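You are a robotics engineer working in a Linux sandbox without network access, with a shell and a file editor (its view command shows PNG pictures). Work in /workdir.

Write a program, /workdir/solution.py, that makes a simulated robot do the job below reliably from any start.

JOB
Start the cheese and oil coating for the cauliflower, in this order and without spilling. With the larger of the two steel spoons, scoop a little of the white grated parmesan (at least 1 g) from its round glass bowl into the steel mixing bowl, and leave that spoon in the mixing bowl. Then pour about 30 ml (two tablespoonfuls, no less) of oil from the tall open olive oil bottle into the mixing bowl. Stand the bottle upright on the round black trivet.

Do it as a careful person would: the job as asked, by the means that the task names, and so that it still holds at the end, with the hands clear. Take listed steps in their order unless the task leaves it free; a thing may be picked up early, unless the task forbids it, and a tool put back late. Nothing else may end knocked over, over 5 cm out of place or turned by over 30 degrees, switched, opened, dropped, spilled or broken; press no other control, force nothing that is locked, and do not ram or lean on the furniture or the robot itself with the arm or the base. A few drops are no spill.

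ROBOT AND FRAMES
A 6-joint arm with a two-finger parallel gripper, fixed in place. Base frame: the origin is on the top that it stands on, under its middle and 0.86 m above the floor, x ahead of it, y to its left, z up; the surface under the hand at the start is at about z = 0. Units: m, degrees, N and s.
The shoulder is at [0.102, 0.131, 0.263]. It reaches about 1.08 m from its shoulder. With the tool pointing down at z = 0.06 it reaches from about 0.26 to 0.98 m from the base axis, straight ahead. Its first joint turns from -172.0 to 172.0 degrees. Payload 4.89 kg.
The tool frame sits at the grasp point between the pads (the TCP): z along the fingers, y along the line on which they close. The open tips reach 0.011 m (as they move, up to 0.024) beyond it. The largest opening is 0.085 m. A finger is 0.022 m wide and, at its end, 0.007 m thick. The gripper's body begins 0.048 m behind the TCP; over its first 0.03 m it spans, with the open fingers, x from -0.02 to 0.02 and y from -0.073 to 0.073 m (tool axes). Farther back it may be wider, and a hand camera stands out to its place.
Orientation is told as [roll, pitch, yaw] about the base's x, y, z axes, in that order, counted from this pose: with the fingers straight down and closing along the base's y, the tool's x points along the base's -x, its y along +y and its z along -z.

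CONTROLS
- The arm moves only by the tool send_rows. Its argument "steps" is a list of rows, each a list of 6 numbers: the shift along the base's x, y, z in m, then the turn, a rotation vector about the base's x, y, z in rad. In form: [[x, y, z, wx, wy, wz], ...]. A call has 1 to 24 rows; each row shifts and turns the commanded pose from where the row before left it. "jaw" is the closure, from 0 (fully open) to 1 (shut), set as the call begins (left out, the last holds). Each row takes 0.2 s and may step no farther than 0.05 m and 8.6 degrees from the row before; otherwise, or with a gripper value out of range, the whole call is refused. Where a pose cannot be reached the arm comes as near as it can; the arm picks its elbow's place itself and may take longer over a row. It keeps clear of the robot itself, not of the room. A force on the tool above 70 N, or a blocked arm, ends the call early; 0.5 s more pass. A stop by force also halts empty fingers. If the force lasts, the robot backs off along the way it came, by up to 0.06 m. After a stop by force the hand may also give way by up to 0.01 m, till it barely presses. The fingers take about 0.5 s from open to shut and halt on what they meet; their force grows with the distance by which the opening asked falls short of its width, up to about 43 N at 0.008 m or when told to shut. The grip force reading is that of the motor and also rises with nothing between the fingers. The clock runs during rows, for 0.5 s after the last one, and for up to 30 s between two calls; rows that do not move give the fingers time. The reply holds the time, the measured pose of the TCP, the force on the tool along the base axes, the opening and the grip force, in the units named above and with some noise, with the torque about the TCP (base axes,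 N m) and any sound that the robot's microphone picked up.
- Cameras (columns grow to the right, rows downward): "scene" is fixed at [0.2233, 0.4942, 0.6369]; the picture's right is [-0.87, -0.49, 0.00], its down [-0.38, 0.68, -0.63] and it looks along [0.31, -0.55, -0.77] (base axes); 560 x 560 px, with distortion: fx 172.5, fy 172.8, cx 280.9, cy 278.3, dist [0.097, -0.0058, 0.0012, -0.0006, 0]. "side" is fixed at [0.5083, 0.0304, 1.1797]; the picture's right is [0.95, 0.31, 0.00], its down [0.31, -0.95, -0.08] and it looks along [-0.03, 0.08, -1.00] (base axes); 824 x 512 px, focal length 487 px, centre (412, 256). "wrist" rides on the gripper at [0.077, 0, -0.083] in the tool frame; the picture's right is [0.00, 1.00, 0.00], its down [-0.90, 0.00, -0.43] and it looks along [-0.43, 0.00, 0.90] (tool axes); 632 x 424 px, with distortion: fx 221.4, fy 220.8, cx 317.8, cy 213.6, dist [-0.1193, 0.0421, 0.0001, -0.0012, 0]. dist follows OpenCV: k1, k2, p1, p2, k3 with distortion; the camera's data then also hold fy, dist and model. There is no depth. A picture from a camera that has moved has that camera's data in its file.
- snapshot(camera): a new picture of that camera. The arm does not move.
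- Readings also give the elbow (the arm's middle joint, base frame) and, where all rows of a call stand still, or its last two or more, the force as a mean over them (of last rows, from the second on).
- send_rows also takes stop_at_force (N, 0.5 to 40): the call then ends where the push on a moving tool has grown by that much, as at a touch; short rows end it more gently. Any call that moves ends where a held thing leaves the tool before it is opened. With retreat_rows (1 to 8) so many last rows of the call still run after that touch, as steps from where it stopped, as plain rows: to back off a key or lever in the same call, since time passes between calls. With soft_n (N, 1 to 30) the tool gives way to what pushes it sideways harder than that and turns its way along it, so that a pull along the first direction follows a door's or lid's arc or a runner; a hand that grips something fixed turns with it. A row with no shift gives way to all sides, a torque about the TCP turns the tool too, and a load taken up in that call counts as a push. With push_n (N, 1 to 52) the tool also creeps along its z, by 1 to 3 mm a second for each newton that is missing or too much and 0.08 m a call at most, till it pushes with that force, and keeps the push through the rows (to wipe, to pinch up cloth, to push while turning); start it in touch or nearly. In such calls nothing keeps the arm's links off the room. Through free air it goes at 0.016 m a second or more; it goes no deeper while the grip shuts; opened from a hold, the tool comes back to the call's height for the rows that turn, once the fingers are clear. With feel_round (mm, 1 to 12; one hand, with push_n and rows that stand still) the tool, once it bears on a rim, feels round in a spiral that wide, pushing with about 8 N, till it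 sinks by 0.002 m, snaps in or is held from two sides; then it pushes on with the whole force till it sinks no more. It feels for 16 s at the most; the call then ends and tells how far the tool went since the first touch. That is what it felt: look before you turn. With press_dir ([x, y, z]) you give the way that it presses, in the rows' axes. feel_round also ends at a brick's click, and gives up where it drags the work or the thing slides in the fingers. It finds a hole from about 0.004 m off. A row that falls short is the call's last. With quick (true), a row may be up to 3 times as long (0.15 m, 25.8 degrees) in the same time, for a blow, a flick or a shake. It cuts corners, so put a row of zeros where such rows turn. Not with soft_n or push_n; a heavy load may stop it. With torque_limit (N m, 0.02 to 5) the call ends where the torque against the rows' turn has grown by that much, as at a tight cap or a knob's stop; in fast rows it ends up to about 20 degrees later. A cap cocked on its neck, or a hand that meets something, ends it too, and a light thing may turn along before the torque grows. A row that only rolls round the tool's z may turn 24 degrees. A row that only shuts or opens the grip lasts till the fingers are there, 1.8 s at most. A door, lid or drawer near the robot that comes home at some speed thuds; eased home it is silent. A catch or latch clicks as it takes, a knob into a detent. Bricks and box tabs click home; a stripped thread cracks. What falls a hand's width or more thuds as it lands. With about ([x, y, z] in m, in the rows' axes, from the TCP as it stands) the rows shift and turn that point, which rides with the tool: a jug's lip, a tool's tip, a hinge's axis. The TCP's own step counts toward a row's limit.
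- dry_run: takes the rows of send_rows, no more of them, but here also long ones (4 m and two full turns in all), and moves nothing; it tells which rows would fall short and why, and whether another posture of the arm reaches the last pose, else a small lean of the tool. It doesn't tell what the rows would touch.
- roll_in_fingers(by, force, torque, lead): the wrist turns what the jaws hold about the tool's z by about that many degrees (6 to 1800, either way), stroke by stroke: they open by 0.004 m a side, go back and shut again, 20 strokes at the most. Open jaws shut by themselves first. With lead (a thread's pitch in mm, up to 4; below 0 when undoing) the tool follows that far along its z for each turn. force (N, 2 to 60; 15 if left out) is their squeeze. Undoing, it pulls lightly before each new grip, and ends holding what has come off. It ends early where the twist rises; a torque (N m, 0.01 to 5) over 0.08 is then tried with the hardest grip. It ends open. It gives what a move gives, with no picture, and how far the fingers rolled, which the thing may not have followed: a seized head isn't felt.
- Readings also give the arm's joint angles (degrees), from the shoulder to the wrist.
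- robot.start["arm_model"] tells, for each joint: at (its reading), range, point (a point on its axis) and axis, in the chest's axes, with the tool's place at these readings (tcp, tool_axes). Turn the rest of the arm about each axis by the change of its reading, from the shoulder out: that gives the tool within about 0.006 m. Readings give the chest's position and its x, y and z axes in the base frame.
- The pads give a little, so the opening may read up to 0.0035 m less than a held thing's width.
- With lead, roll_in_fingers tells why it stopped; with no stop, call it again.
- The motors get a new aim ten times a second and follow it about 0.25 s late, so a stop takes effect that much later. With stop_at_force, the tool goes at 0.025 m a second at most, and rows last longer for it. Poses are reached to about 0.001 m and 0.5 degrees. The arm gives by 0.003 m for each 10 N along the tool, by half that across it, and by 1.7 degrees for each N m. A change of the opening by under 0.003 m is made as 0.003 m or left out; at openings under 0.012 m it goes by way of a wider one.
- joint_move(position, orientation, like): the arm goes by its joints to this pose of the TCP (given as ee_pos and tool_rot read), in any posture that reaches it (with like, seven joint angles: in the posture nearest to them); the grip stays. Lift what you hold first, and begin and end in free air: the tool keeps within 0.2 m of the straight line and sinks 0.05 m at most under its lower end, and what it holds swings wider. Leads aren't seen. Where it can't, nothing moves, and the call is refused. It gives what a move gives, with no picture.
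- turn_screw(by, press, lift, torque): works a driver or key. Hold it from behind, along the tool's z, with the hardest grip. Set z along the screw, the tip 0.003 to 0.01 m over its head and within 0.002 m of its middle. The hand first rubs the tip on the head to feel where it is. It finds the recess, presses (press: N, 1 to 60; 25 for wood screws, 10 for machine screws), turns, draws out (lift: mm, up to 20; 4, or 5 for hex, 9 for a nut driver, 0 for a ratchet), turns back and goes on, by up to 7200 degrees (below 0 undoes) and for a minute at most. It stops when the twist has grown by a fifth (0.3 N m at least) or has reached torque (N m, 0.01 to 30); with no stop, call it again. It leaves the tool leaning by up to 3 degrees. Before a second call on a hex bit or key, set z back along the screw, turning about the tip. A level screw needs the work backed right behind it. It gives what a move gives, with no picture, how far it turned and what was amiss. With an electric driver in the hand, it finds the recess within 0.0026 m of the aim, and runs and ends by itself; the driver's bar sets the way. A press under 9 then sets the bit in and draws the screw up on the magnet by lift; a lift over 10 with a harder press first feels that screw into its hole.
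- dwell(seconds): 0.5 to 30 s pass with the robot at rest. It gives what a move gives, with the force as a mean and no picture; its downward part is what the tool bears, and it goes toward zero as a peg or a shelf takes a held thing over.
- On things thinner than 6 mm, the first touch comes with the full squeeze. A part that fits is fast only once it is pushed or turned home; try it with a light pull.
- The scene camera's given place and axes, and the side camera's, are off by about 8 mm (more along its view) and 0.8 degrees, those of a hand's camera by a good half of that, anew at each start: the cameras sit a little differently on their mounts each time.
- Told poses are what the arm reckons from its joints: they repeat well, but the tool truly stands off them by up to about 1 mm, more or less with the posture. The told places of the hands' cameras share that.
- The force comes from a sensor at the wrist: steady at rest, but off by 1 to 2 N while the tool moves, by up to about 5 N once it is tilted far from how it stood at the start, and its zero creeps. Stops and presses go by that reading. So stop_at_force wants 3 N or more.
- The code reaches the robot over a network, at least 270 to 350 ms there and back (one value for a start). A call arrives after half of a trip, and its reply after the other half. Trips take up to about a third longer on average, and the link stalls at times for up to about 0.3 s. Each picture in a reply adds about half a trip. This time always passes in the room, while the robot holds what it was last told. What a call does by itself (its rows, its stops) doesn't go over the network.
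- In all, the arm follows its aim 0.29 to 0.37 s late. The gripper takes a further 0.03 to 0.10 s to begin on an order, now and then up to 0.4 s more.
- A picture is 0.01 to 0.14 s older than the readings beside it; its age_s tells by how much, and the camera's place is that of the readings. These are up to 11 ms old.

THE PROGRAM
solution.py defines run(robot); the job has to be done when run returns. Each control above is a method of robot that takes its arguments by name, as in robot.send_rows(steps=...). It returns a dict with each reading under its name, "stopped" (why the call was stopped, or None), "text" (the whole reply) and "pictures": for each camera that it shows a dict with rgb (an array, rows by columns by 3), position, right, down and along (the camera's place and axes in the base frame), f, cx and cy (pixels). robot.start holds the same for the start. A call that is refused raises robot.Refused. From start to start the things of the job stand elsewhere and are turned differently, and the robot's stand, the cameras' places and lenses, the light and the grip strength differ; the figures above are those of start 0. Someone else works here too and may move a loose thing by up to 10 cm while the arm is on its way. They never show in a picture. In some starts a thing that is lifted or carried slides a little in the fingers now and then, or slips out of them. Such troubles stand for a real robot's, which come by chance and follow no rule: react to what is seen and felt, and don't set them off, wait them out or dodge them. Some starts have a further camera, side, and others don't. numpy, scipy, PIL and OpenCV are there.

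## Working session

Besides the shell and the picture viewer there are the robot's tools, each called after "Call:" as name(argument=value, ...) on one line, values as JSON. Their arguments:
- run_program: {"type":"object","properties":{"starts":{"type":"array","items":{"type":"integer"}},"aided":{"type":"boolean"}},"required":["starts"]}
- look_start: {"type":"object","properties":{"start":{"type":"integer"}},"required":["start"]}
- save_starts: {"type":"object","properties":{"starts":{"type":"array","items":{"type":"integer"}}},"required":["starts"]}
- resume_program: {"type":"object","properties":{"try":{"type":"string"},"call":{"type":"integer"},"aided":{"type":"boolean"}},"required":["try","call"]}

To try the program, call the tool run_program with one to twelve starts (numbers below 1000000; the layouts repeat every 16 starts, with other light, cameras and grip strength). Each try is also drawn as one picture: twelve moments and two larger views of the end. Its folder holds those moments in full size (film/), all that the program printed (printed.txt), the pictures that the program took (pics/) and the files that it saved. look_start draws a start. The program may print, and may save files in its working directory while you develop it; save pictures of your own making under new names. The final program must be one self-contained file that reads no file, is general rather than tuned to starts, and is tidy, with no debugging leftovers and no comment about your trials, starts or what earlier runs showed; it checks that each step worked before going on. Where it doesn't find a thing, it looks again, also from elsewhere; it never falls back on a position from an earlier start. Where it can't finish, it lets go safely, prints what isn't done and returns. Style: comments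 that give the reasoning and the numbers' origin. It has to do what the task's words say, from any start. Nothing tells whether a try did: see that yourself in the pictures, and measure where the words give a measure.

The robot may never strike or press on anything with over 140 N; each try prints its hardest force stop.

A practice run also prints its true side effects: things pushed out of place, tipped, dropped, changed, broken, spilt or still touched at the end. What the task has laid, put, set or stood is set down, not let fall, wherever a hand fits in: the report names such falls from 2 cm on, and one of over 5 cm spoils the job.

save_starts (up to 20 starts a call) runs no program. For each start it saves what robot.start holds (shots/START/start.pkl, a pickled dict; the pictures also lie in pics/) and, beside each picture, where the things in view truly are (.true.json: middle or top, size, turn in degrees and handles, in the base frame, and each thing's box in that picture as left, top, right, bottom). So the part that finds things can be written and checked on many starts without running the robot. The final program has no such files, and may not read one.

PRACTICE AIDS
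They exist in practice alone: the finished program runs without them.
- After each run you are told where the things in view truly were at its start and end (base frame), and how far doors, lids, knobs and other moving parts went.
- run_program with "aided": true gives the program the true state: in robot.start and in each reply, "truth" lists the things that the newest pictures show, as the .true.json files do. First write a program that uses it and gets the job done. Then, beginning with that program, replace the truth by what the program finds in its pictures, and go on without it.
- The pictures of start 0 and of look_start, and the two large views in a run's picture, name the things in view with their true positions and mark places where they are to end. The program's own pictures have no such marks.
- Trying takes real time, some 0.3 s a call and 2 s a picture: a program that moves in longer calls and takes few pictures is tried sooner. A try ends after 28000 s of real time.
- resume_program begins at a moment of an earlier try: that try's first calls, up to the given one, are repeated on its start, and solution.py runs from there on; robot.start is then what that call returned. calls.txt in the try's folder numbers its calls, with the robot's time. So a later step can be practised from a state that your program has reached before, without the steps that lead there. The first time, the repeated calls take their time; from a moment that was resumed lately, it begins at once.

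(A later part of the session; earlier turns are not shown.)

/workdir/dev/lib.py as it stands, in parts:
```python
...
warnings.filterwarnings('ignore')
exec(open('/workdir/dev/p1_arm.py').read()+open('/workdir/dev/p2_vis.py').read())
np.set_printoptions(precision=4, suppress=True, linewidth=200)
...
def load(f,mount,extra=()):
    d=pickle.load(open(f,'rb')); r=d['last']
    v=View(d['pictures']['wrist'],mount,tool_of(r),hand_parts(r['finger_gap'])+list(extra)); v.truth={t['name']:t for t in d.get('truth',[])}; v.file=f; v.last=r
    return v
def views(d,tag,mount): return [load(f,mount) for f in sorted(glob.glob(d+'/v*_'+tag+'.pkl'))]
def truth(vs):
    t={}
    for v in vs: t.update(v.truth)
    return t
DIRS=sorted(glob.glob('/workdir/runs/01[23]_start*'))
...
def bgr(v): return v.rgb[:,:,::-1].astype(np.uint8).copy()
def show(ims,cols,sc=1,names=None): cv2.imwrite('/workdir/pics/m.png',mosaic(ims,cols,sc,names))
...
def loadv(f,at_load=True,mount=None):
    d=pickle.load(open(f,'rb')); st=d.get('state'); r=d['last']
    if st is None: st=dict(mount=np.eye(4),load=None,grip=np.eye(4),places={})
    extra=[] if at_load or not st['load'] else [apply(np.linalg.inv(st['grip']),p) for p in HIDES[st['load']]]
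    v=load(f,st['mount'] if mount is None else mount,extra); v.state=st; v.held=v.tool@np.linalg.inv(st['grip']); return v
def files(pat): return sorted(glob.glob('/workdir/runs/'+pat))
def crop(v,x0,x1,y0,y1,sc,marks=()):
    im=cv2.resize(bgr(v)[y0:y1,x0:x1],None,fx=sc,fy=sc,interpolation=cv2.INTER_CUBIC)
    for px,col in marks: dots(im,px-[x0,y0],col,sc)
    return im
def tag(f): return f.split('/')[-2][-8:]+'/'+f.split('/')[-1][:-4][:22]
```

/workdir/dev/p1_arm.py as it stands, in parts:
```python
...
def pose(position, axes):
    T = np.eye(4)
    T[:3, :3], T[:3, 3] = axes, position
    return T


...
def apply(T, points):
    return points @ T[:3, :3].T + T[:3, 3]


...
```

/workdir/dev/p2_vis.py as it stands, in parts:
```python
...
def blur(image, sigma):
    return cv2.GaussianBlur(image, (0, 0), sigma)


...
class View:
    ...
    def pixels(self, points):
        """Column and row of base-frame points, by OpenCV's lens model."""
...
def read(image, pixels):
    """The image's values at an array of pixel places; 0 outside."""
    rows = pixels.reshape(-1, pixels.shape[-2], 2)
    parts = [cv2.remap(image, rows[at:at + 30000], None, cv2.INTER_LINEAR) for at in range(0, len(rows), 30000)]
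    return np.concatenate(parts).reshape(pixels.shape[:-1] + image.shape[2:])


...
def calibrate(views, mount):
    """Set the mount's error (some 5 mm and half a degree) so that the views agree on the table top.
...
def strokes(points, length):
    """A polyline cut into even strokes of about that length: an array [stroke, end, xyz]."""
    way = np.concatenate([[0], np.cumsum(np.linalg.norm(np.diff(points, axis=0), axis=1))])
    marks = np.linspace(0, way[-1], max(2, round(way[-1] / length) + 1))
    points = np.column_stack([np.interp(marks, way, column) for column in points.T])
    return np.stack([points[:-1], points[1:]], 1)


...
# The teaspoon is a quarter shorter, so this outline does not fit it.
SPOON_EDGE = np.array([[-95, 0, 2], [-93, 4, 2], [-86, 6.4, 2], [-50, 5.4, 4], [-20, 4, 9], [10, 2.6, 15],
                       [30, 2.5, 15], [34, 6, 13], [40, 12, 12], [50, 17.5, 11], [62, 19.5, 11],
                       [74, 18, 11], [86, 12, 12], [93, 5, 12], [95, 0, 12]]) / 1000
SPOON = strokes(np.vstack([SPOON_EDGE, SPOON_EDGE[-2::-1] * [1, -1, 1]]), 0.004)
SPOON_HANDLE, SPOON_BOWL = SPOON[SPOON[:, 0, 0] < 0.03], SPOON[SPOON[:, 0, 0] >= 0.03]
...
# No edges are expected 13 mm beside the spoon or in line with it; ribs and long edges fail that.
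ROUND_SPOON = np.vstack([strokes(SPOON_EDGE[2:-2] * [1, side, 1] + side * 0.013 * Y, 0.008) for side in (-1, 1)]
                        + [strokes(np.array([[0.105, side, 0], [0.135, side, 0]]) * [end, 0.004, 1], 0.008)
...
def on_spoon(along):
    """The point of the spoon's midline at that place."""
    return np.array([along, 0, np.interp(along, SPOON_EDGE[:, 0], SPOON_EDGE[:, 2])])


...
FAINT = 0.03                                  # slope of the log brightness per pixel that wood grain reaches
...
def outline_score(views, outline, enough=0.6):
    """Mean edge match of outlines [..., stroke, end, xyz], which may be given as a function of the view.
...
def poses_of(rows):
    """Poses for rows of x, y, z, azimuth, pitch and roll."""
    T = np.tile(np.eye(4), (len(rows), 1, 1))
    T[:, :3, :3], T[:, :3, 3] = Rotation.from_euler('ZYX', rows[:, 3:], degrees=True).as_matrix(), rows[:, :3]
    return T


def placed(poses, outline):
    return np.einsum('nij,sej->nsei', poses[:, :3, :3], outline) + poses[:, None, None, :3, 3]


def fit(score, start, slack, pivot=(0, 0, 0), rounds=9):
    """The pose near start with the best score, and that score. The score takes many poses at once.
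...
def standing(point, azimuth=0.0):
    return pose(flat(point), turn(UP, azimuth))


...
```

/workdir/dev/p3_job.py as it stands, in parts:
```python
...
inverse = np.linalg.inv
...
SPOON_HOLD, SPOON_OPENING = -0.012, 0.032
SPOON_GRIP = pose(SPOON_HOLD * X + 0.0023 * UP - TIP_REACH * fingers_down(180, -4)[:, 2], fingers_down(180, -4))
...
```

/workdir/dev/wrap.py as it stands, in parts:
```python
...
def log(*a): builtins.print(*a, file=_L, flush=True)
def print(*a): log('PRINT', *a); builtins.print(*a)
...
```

View /workdir/pics/m.png

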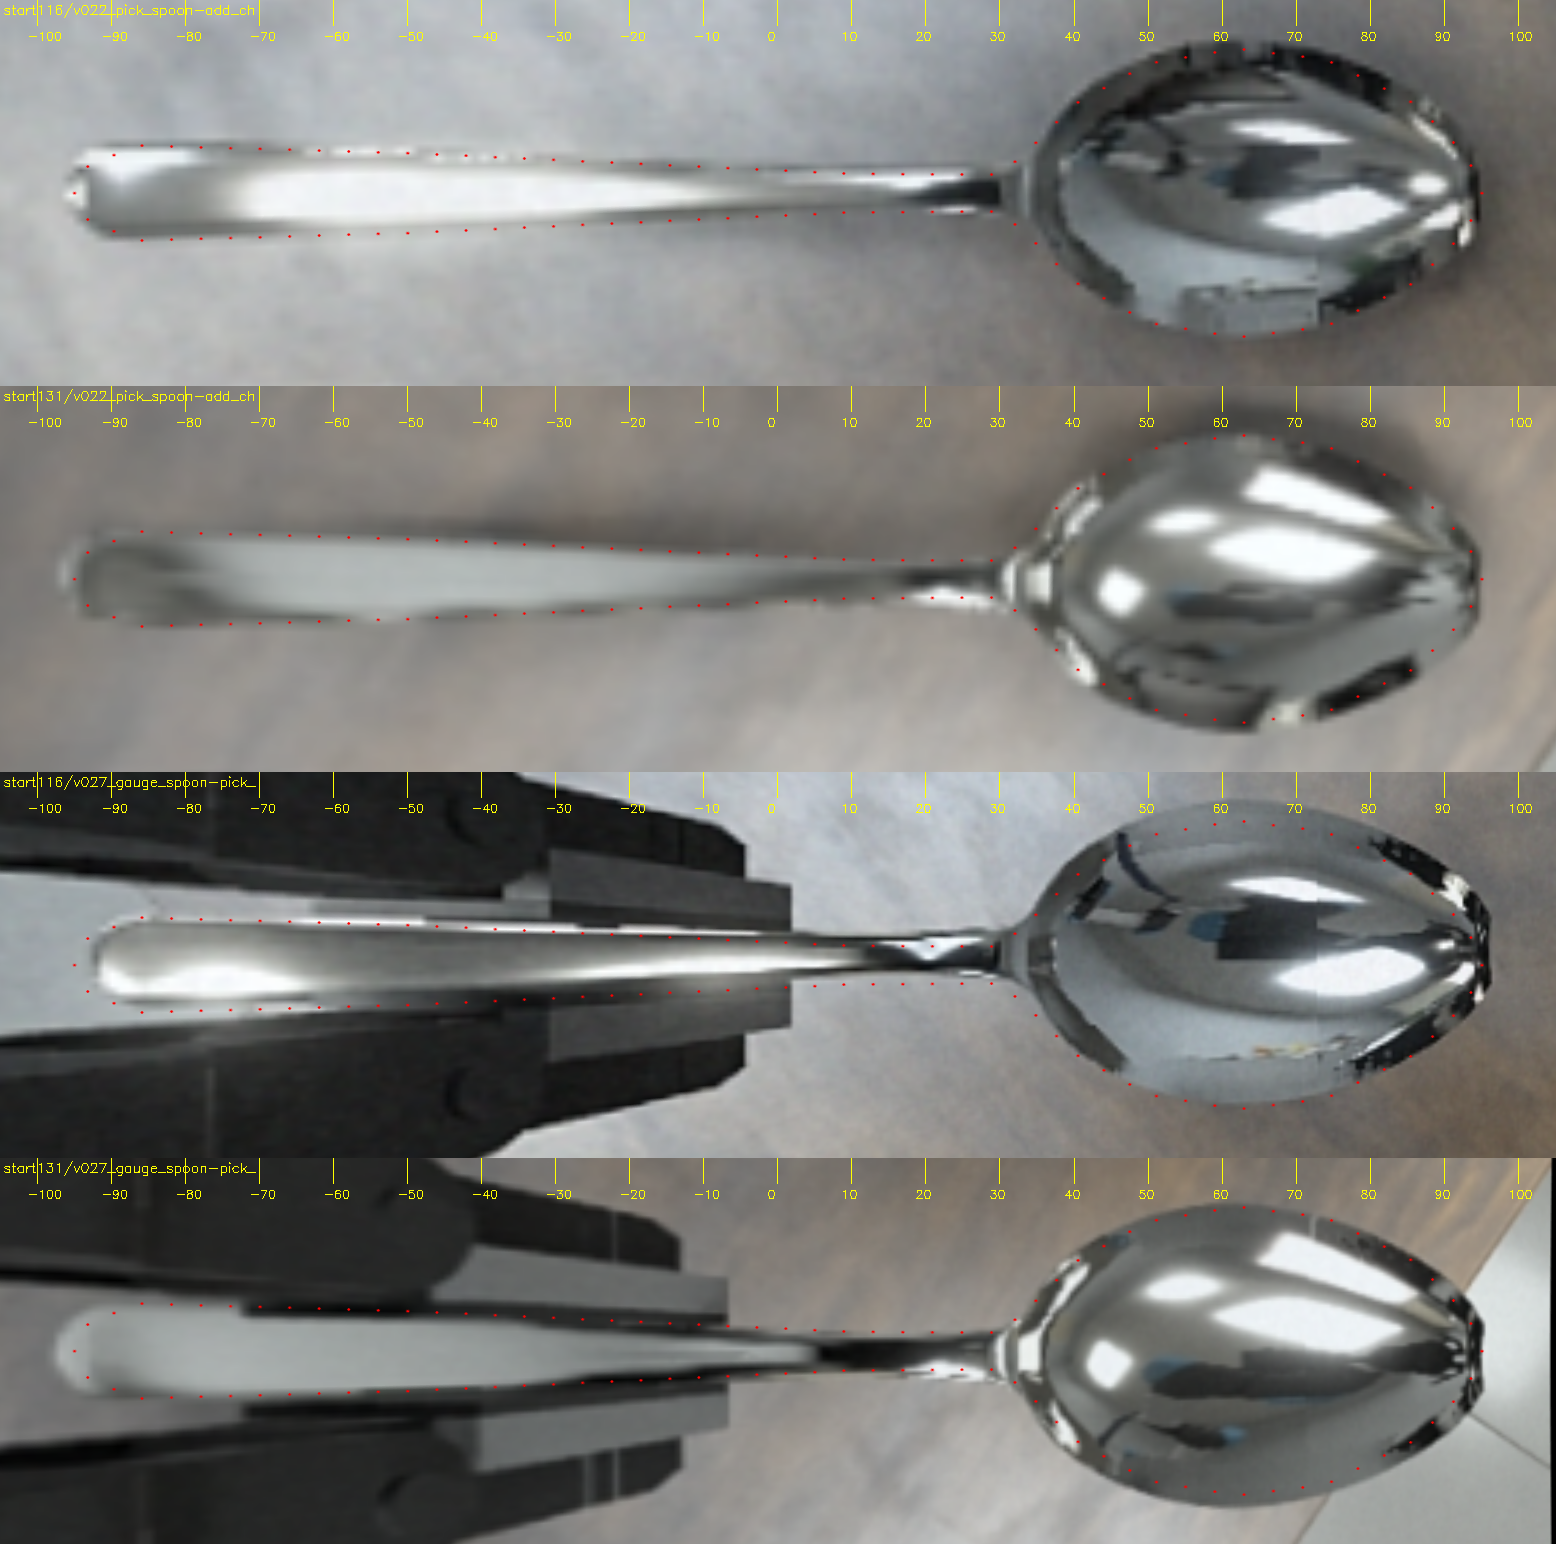

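```bash
cd /workdir/dev; cat > t16.py <<'E'
from lib import *
E0=np.array([[-95.5,0,3],[-94,3.5,3],[-91,5.8,3],[-85,6.2,3],[-65,5.9,4],[-45,5.2,6],[-20,4,10],[0,3,13],[18,2.5,16],[30,2.7,16],[33,4.5,15],[36,8.5,15],[40,12.6,15],[45,15.8,15],[50,17.8,15],[56,19.1,15],[62,19.5,15],[68,19.2,15],[74,18,15],[80,15.8,15],[85,13,15],[90,9,15],[93,5.8,15],[94.5,3,15],[94.7,0,15]])/1000
def outl(E): return strokes(np.vstack([E,E[-2::-1]*[1,-1,1]]),.002)
data=[]
for d in DIRS:
    m=np.eye(4); vs=views(d,'spoon',m)
    if os.path.exists(d+'/mount2.npy'): m[:]=np.load(d+'/mount2.npy')
    else: calibrate(views(d,'survey',m)+vs,m); np.save(d+'/mount2.npy',m)
    t=truth(vs)['spoon']; data.append([vs,standing(t['centre'],t['yaw'])])
for d in ('014_start116','014_start131'):
    vs=[loadv(f) for f in files(d+'/v02[02]*.pkl')]; vs[0].mount=vs[1].mount; t=vs[0].truth['spoon']; data.append([vs,standing(t['centre'],t['yaw'])])
def total(E):
    o=outl(E); return np.mean([outline_score(vs,apply(T,o)) for vs,T in data])
E=E0.copy()
knots=np.array([-95,-65,-20,18,33,62,95])/1000
for it in range(4):
    o=outl(E)
    for x in data: x[1]=fit(lambda P:outline_score(x[0],placed(P,o)),x[1],[.0007,.0007,0,.5,0,0],rounds=4)[0]
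    print(total(E))
    for k in range(len(knots)):
        hat=np.interp(E[:,0],knots,np.eye(len(knots))[k])
        for col,rng in ((2,np.arange(-3,3.1,.5)),(1,np.arange(-.4,.41,.1))):
            D=np.zeros_like(E); D[:,col]=hat/1000*((E[:,1]>0) if col==1 else 1)
            sc=[total(E+b*D) for b in rng]; E=E+rng[np.argmax(sc)]*D
    print(np.round(E*1000,1).tolist())
print('old',total(SPOON_EDGE))
E
time python3 t16.py
```

```text
0.42961144
[[-95.5, 0.0, 1.0], [-94.0, 3.4, 1.0], [-91.0, 5.7, 1.1], [-85.0, 6.0, 1.3], [-65.0, 5.6, 3.0], [-45.0, 4.9, 6.1], [-20.0, 3.6, 11.5], [0.0, 2.6, 14.0], [18.0, 2.1, 16.5], [30.0, 2.9, 16.1], [33.0, 4.9, 15.0], [36.0, 8.9, 15.1], [40.0, 13.0, 15.1], [45.0, 16.2, 15.2], [50.0, 18.1, 15.3], [56.0, 19.4, 15.4], [62.0, 19.8, 15.5], [68.0, 19.5, 15.3], [74.0, 18.3, 15.1], [80.0, 16.2, 15.0], [85.0, 13.4, 14.8], [90.0, 9.4, 14.7], [93.0, 6.2, 14.6], [94.5, 3.4, 14.5], [94.7, 0.0, 14.5]]
0.44083053
[[-95.5, 0.0, 1.0], [-94.0, 3.4, 1.0], [-91.0, 5.7, 1.1], [-85.0, 6.0, 1.3], [-65.0, 5.6, 3.0], [-45.0, 4.8, 6.1], [-20.0, 3.4, 11.5], [0.0, 2.3, 14.0], [18.0, 1.8, 16.5], [30.0, 2.9, 15.7], [33.0, 4.9, 14.5], [36.0, 8.9, 14.4], [40.0, 13.0, 14.3], [45.0, 16.2, 14.1], [50.0, 18.1, 13.9], [56.0, 19.4, 13.7], [62.0, 19.8, 13.5], [68.0, 19.5, 13.7], [74.0, 18.3, 13.9], [80.0, 16.2, 14.0], [85.0, 13.4, 14.2], [90.0, 9.4, 14.3], [93.0, 6.2, 14.4], [94.5, 3.4, 14.5], [94.7, 0.0, 14.5]]
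0.4434844
[[-95.5, 0.0, 1.0], [-94.0, 3.4, 1.0], [-91.0, 5.7, 1.1], [-85.0, 6.0, 1.3], [-65.0, 5.6, 3.0], [-45.0, 4.8, 6.1], [-20.0, 3.4, 11.5], [0.0, 2.3, 13.2], [18.0, 1.7, 15.0], [30.0, 3.0, 16.2], [33.0, 5.1, 15.5], [36.0, 9.1, 15.2], [40.0, 13.2, 14.9], [45.0, 16.4, 14.5], [50.0, 18.3, 14.0], [56.0, 19.6, 13.5], [62.0, 20.0, 13.0], [68.0, 19.7, 13.3], [74.0, 18.5, 13.5], [80.0, 16.3, 13.8], [85.0, 13.5, 14.0], [90.0, 9.5, 14.3], [93.0, 6.3, 14.4], [94.5, 3.5, 14.5], [94.7, 0.0, 14.5]]
0.4447582
[[-95.5, 0.0, 1.0], [-94.0, 3.4, 1.0], [-91.0, 5.7, 1.1], [-85.0, 6.0, 1.3], [-65.0, 5.6, 3.0], [-45.0, 4.8, 6.1], [-20.0, 3.4, 11.5], [0.0, 2.3, 13.2], [18.0, 1.7, 15.0], [30.0, 3.0, 16.2], [33.0, 5.1, 15.5], [36.0, 9.1, 15.2], [40.0, 13.2, 14.9], [45.0, 16.4, 14.5], [50.0, 18.3, 14.0], [56.0, 19.6, 13.5], [62.0, 20.0, 13.0], [68.0, 19.7, 13.2], [74.0, 18.5, 13.4], [80.0, 16.3, 13.5], [85.0, 13.5, 13.7], [90.0, 9.5, 13.8], [93.0, 6.3, 13.9], [94.5, 3.5, 14.0], [94.7, 0.0, 14.0]]
old 0.3816221
real	1m3.140s
user	1m6.358s
sys	0m1.217s
```

```bash
cd /workdir/dev; python3 - <<'E'
s=open('p2_vis.py').read()
a=s.index("SPOON_EDGE = "); b=s.index("SPOON = strokes")
s=s[:a]+'''SPOON_EDGE = np.array([[-95.5, 0, 2], [-94, 3.4, 2], [-91, 5.7, 2], [-85, 6, 2], [-65, 5.7, 3], [-45, 4.9, 6], [-20, 3.6, 11],
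                       [0, 2.6, 14], [18, 2.1, 16], [30, 2.9, 16], [33, 4.9, 15], [36, 8.9, 15], [40, 13, 15],
                       [45, 16.2, 14], [50, 18.1, 14], [56, 19.4, 14], [62, 19.8, 14], [68, 19.5, 14], [74, 18.3, 14],
                       [80, 16.2, 14], [85, 13.4, 14], [90, 9.4, 14], [93, 6.2, 14], [94.5, 3.4, 14], [94.7, 0, 14]]) / 1000
'''+s[b:]
s=s.replace("SPOON_EDGE[2:-2] * [1, side, 1]","SPOON_EDGE[3:-4] * [1, side, 1]")
open('p2_vis.py','w').write(s)
E
cat > t17.py <<'E'
from lib import *
exec(open('p3_job.py').read())
def mk(v,sig,chroma):
    L=np.log(v.rgb+10); ch=[v.grey]+([chroma*(L[...,0]-L[...,2])] if chroma else [])
    v.S=[cv2.merge([cv2.Sobel(blur(c,sig*(1 if i==0 else 1.3)),cv2.CV_32F,*o,scale=sig/.7/8) for o in ((1,0),(0,1))]) for i,c in enumerate(ch)]
def em(view,outline):
    ends = view.pixels(outline); middle, along = ends.mean(-2), ends[..., 1, :] - ends[..., 0, :]
    along /= np.linalg.norm(along, axis=-1, keepdims=True) + 1e-6
    A=Lw=0
    for S in view.S:
        s=read(S,middle); A=A+(s[...,0]*along[...,1]-s[...,1]*along[...,0])**2; Lw=Lw+((s*along).sum(-1))**2
    return (np.sqrt(A)-np.sqrt(Lw))/(np.sqrt(A+Lw)+2*FAINT)
OUT=strokes(np.vstack([SPOON_EDGE[8:],SPOON_EDGE[-2:7:-1]*[1,-1,1]]),.002)
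SL=np.arange(-.02,.0201,.0005); PI=np.arange(-20,20.1,.5)
ims=[]
for f in files('014_start1*/v*gauge_spoon*.pkl'):
    v=loadv(f); t=v.truth['spoon']; nom=v.tool@inverse(SPOON_GRIP); out=tag(f)+' tilt %d'%t['tilt']; row=[]
    piv=pose(on_spoon(SPOON_HOLD),np.eye(3))
    for sig,ch in ((.7,0),(1.2,0),(1.2,2)):
        mk(v,sig,ch); best=None
        maps=[]
        for y in np.arange(-.002,.0021,.0005):
            rows=np.array([[s,y,0,0,p,0] for p in PI for s in SL]); P=nom@piv@poses_of(rows)@inverse(piv)
            sc=em(v,placed(P,OUT)).mean(-1); maps.append(sc.reshape(len(PI),-1))
            if best is None or sc.max()>best[0]: best=(sc.max(),rows[sc.argmax()],P[sc.argmax()])
        e=Rotation.from_matrix(best[2][:3,:3]).as_euler('ZYX',degrees=True)
        out+=' | %.2f s%5.1f y%4.1f p%5.1f abs%5.1f err%s'%(best[0],best[1][0]*1e3,best[1][1]*1e3,best[1][4],e[1],np.round(1e3*(apply(best[2],np.array([0,0,.009]))-t['centre'])).astype(int))
        row.append(cv2.cvtColor((np.clip(np.max(maps,0)/.6,0,1)*255).astype(np.uint8),cv2.COLOR_GRAY2BGR))
    print(out)
    c=crop(v,240,400,0,220,1.55,[(v.pixels(apply(best[2],OUT[:,0])),(0,0,255))]); ims.append(np.vstack([c,cv2.resize(np.hstack(row),(c.shape[1],90))]))
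show(ims,6,1)
E
python3 t17.py
```

```text
start116/v027_gauge_spoon-pick_ tilt 2 | 0.49 s  1.0 y-2.0 p  2.0 abs  1.8 err[0 2 1] | 0.54 s  1.0 y-2.0 p  1.5 abs  1.3 err[0 2 1] | 0.57 s  1.0 y-2.0 p  1.5 abs  1.3 err[0 2 1]
start116/v030_gauge_spoon-scoop tilt 3 | 0.39 s  2.0 y-2.0 p  8.0 abs  5.5 err[2 2 1] | 0.44 s  2.0 y-2.0 p  7.5 abs  5.0 err[2 2 1] | 0.44 s  2.0 y-2.0 p  7.5 abs  5.0 err[2 2 1]
start116/v035_gauge_spoon-scoop tilt 5 | 0.35 s  2.0 y-2.0 p 12.5 abs  7.8 err[1 2 2] | 0.37 s -3.0 y-1.5 p -4.5 abs -9.2 err[ 3 -2  5] | 0.37 s -3.0 y-1.5 p -3.5 abs -8.2 err[ 3 -2  5]
start116/v039_gauge_spoon-leave tilt 4 | 0.42 s  1.5 y-1.5 p 12.5 abs  6.8 err[ 2 -1  2] | 0.45 s  1.0 y-1.5 p 13.5 abs  7.8 err[ 1 -1  2] | 0.45 s  1.0 y-1.5 p 13.5 abs  7.8 err[ 1 -1  2]
start116/v043_gauge_spoon-leave tilt 73 | 0.48 s  1.5 y-2.0 p 11.0 abs 74.9 err[3 1 0] | 0.51 s  1.0 y-2.0 p 10.5 abs 74.4 err[3 1 0] | 0.52 s  1.0 y-2.0 p 10.5 abs 74.4 err[3 1 0]
start116/v045_gauge_spoon-leave tilt 73 | 0.48 s  1.5 y-1.5 p 11.0 abs 75.2 err[ 2  2 -1] | 0.50 s  1.5 y-2.0 p 11.0 abs 75.2 err[ 3  1 -1] | 0.52 s  1.5 y-2.0 p 11.0 abs 75.2 err[ 3  1 -1]
start131/v027_gauge_spoon-pick_ tilt 1 | 0.53 s  7.0 y 1.0 p  1.0 abs  1.1 err[ 1 -1  1] | 0.57 s  7.0 y 1.0 p  0.5 abs  0.6 err[ 1 -1  1] | 0.58 s  7.0 y 1.0 p  0.5 abs  0.6 err[ 1 -1  1]
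start131/v031_gauge_spoon-scoop tilt 4 | 0.49 s  7.0 y 1.5 p  2.0 abs  4.0 err[1 0 1] | 0.52 s  6.5 y 1.5 p  1.5 abs  3.5 err[1 1 1] | 0.52 s  6.5 y 1.5 p  1.5 abs  3.5 err[1 1 1]
start131/v036_gauge_spoon-scoop tilt 7 | 0.32 s  8.0 y 0.0 p -5.0 abs  0.9 err[ 0 -2  1] | 0.36 s  8.5 y 0.0 p -4.5 abs  1.4 err[ 0 -3  1] | 0.36 s  8.0 y 0.0 p -5.0 abs  0.9 err[ 0 -2  1]
start131/v040_gauge_spoon-leave tilt 23 | 0.34 s  7.5 y 1.5 p  6.0 abs 23.4 err[-1  1  2] | 0.37 s  7.5 y 1.5 p  5.5 abs 22.9 err[-1  1  2] | 0.42 s  7.0 y 1.5 p  5.5 abs 22.9 err[-1  1  2]
start131/v044_gauge_spoon-leave tilt 92 | 0.48 s  7.5 y 2.0 p  6.5 abs 86.3 err[ 0  2 -2] | 0.54 s  7.0 y 2.0 p  6.0 abs 86.8 err[ 1  2 -2] | 0.54 s  7.0 y 1.5 p  5.5 abs 87.3 err[ 1  2 -2]
start131/v046_gauge_spoon-leave tilt 92 | 0.48 s  7.0 y 2.0 p  6.0 abs 86.9 err[ 0  2 -2] | 0.55 s  6.5 y 2.0 p  5.5 abs 87.4 err[ 0  2 -1] | 0.55 s  6.5 y 2.0 p  5.5 abs 87.4 err[ 0  2 -1]
```

View /workdir/pics/m.png

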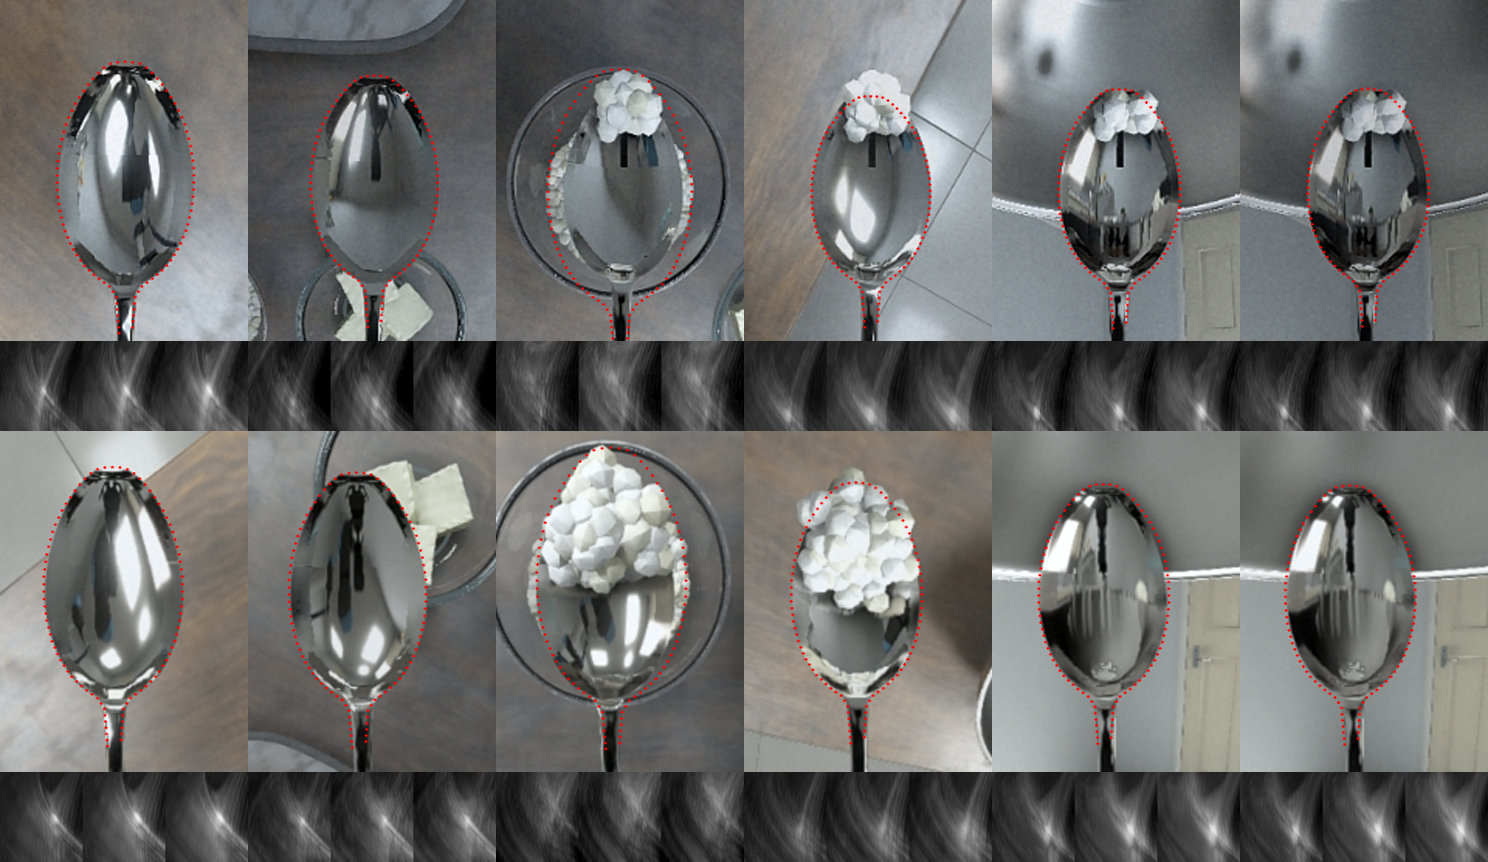

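```bash
cd /workdir/dev; ls ../runs/014_start131/*.pkl | tail -14; cat > t18.py <<'E'
from lib import *
ims=[]
fs=files('014_start131/v*gauge_bottle-gauge*.pkl')
for f in fs:
    v=loadv(f); ims.append(crop(v,150,490,0,424,2.2))
for f in files('014_start131/v*_pour*.pkl')+files('014_start131/v*locate-pour*.pkl'): ims.append(cv2.resize(bgr(loadv(f)),None,fx=1.18,fy=1.18))
cv2.imwrite('/workdir/pics/m.png',np.vstack([np.hstack(ims[:2])[:,:1492],np.hstack(ims[2:4])]))
E
python3 t18.py
```

```text
../runs/014_start131/v059_find_oil-add_oil.pkl
../runs/014_start131/v061_find_oil-add_oil.pkl
../runs/014_start131/v063_take_bottle-add_oil.pkl
../runs/014_start131/v066_gauge_bottle-take_bottle.pkl
../runs/014_start131/v068_gauge_bottle-take_bottle.pkl
../runs/014_start131/v070_gauge_bottle-take_bottle.pkl
../runs/014_start131/v073_locate-pour.pkl
../runs/014_start131/v076_gauge_bottle-gauge.pkl
../runs/014_start131/v078_pour-add_oil.pkl
../runs/014_start131/v086_gauge_bottle-gauge.pkl
../runs/014_start131/v088_locate-set_on_trivet.pkl
../runs/014_start131/v089_gauge_bottle-set_on_trivet.pkl
../runs/014_start131/v095_set_on_trivet-add_oil.pkl
../runs/014_start131/v097_locate-set_on_trivet.pkl
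```

View /workdir/pics/m.png

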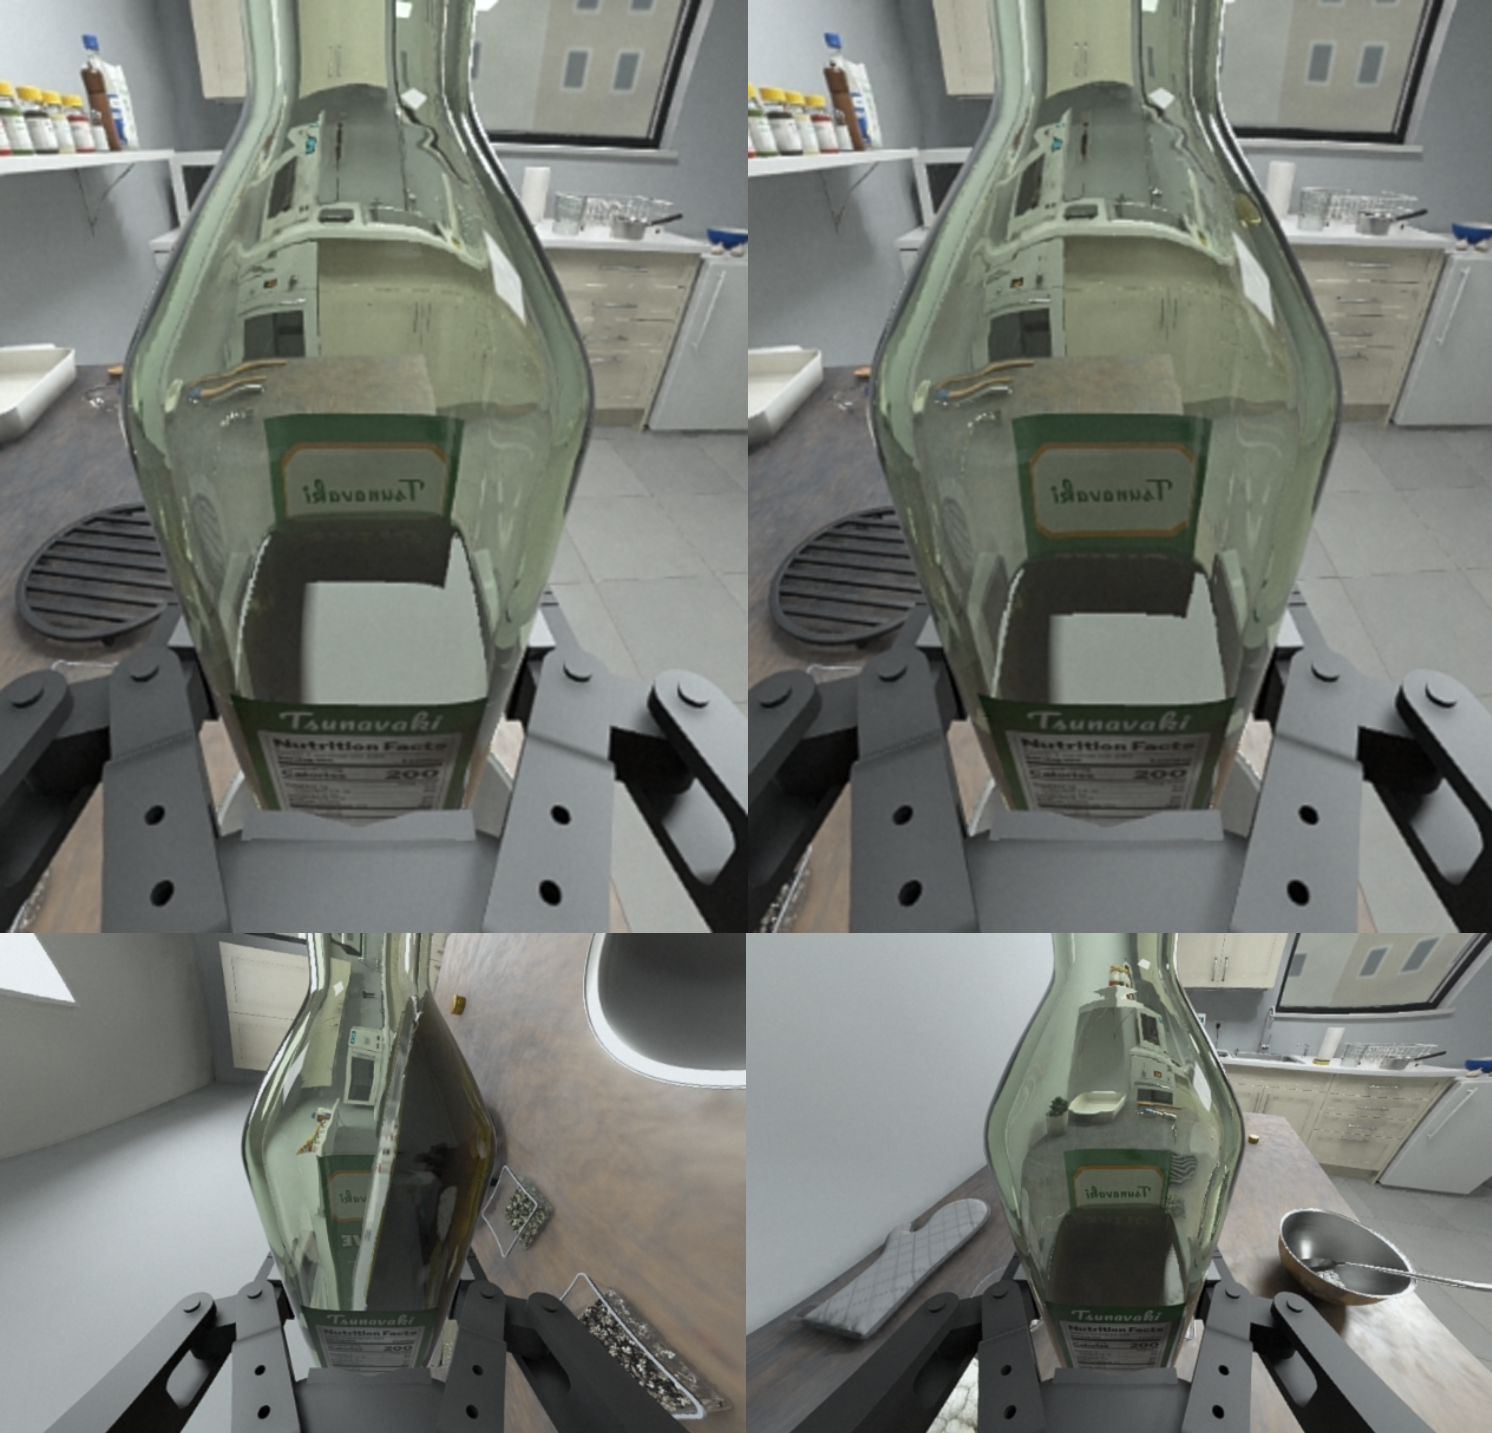

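```bash
cd /workdir; wc -l dev/*.py; cat dev/mk.sh
```

```text
    99 dev/base0.py
    23 dev/e1.py
    30 dev/e2.py
    12 dev/e3.py
    11 dev/e4.py
    29 dev/e5.py
    29 dev/e6.py
    35 dev/e7.py
    30 dev/e8.py
    38 dev/e9.py
    37 dev/lib.py
    67 dev/mock.py
    18 dev/mos.py
   247 dev/p1_arm.py
   476 dev/p2_old.py
   565 dev/p2_vis.py
   554 dev/p2_vis_v1.py
   434 dev/p3_job.py
    25 dev/t1.py
    29 dev/t10.py
     7 dev/t11.py
    23 dev/t12.py
    11 dev/t13.py
     5 dev/t14.py
    12 dev/t15.py
    26 dev/t16.py
    31 dev/t17.py
     7 dev/t18.py
     9 dev/t2.py
     9 dev/t3.py
    21 dev/t4.py
    13 dev/t5.py
    12 dev/t6.py
    12 dev/t7.py
    16 dev/t8.py
    14 dev/t9.py
    74 dev/vis0.py
    73 dev/wrap.py
  3163 total
#!/bin/bash
cd /workdir/dev
if [ "$1" = final ]; then cat p1_arm.py p2_vis.py p3_job.py > ../solution.py; else cat p1_arm.py p2_vis.py p3_job.py wrap.py > ../solution.py; fi
python3 -m py_compile ../solution.py && wc -l ../solution.py
```

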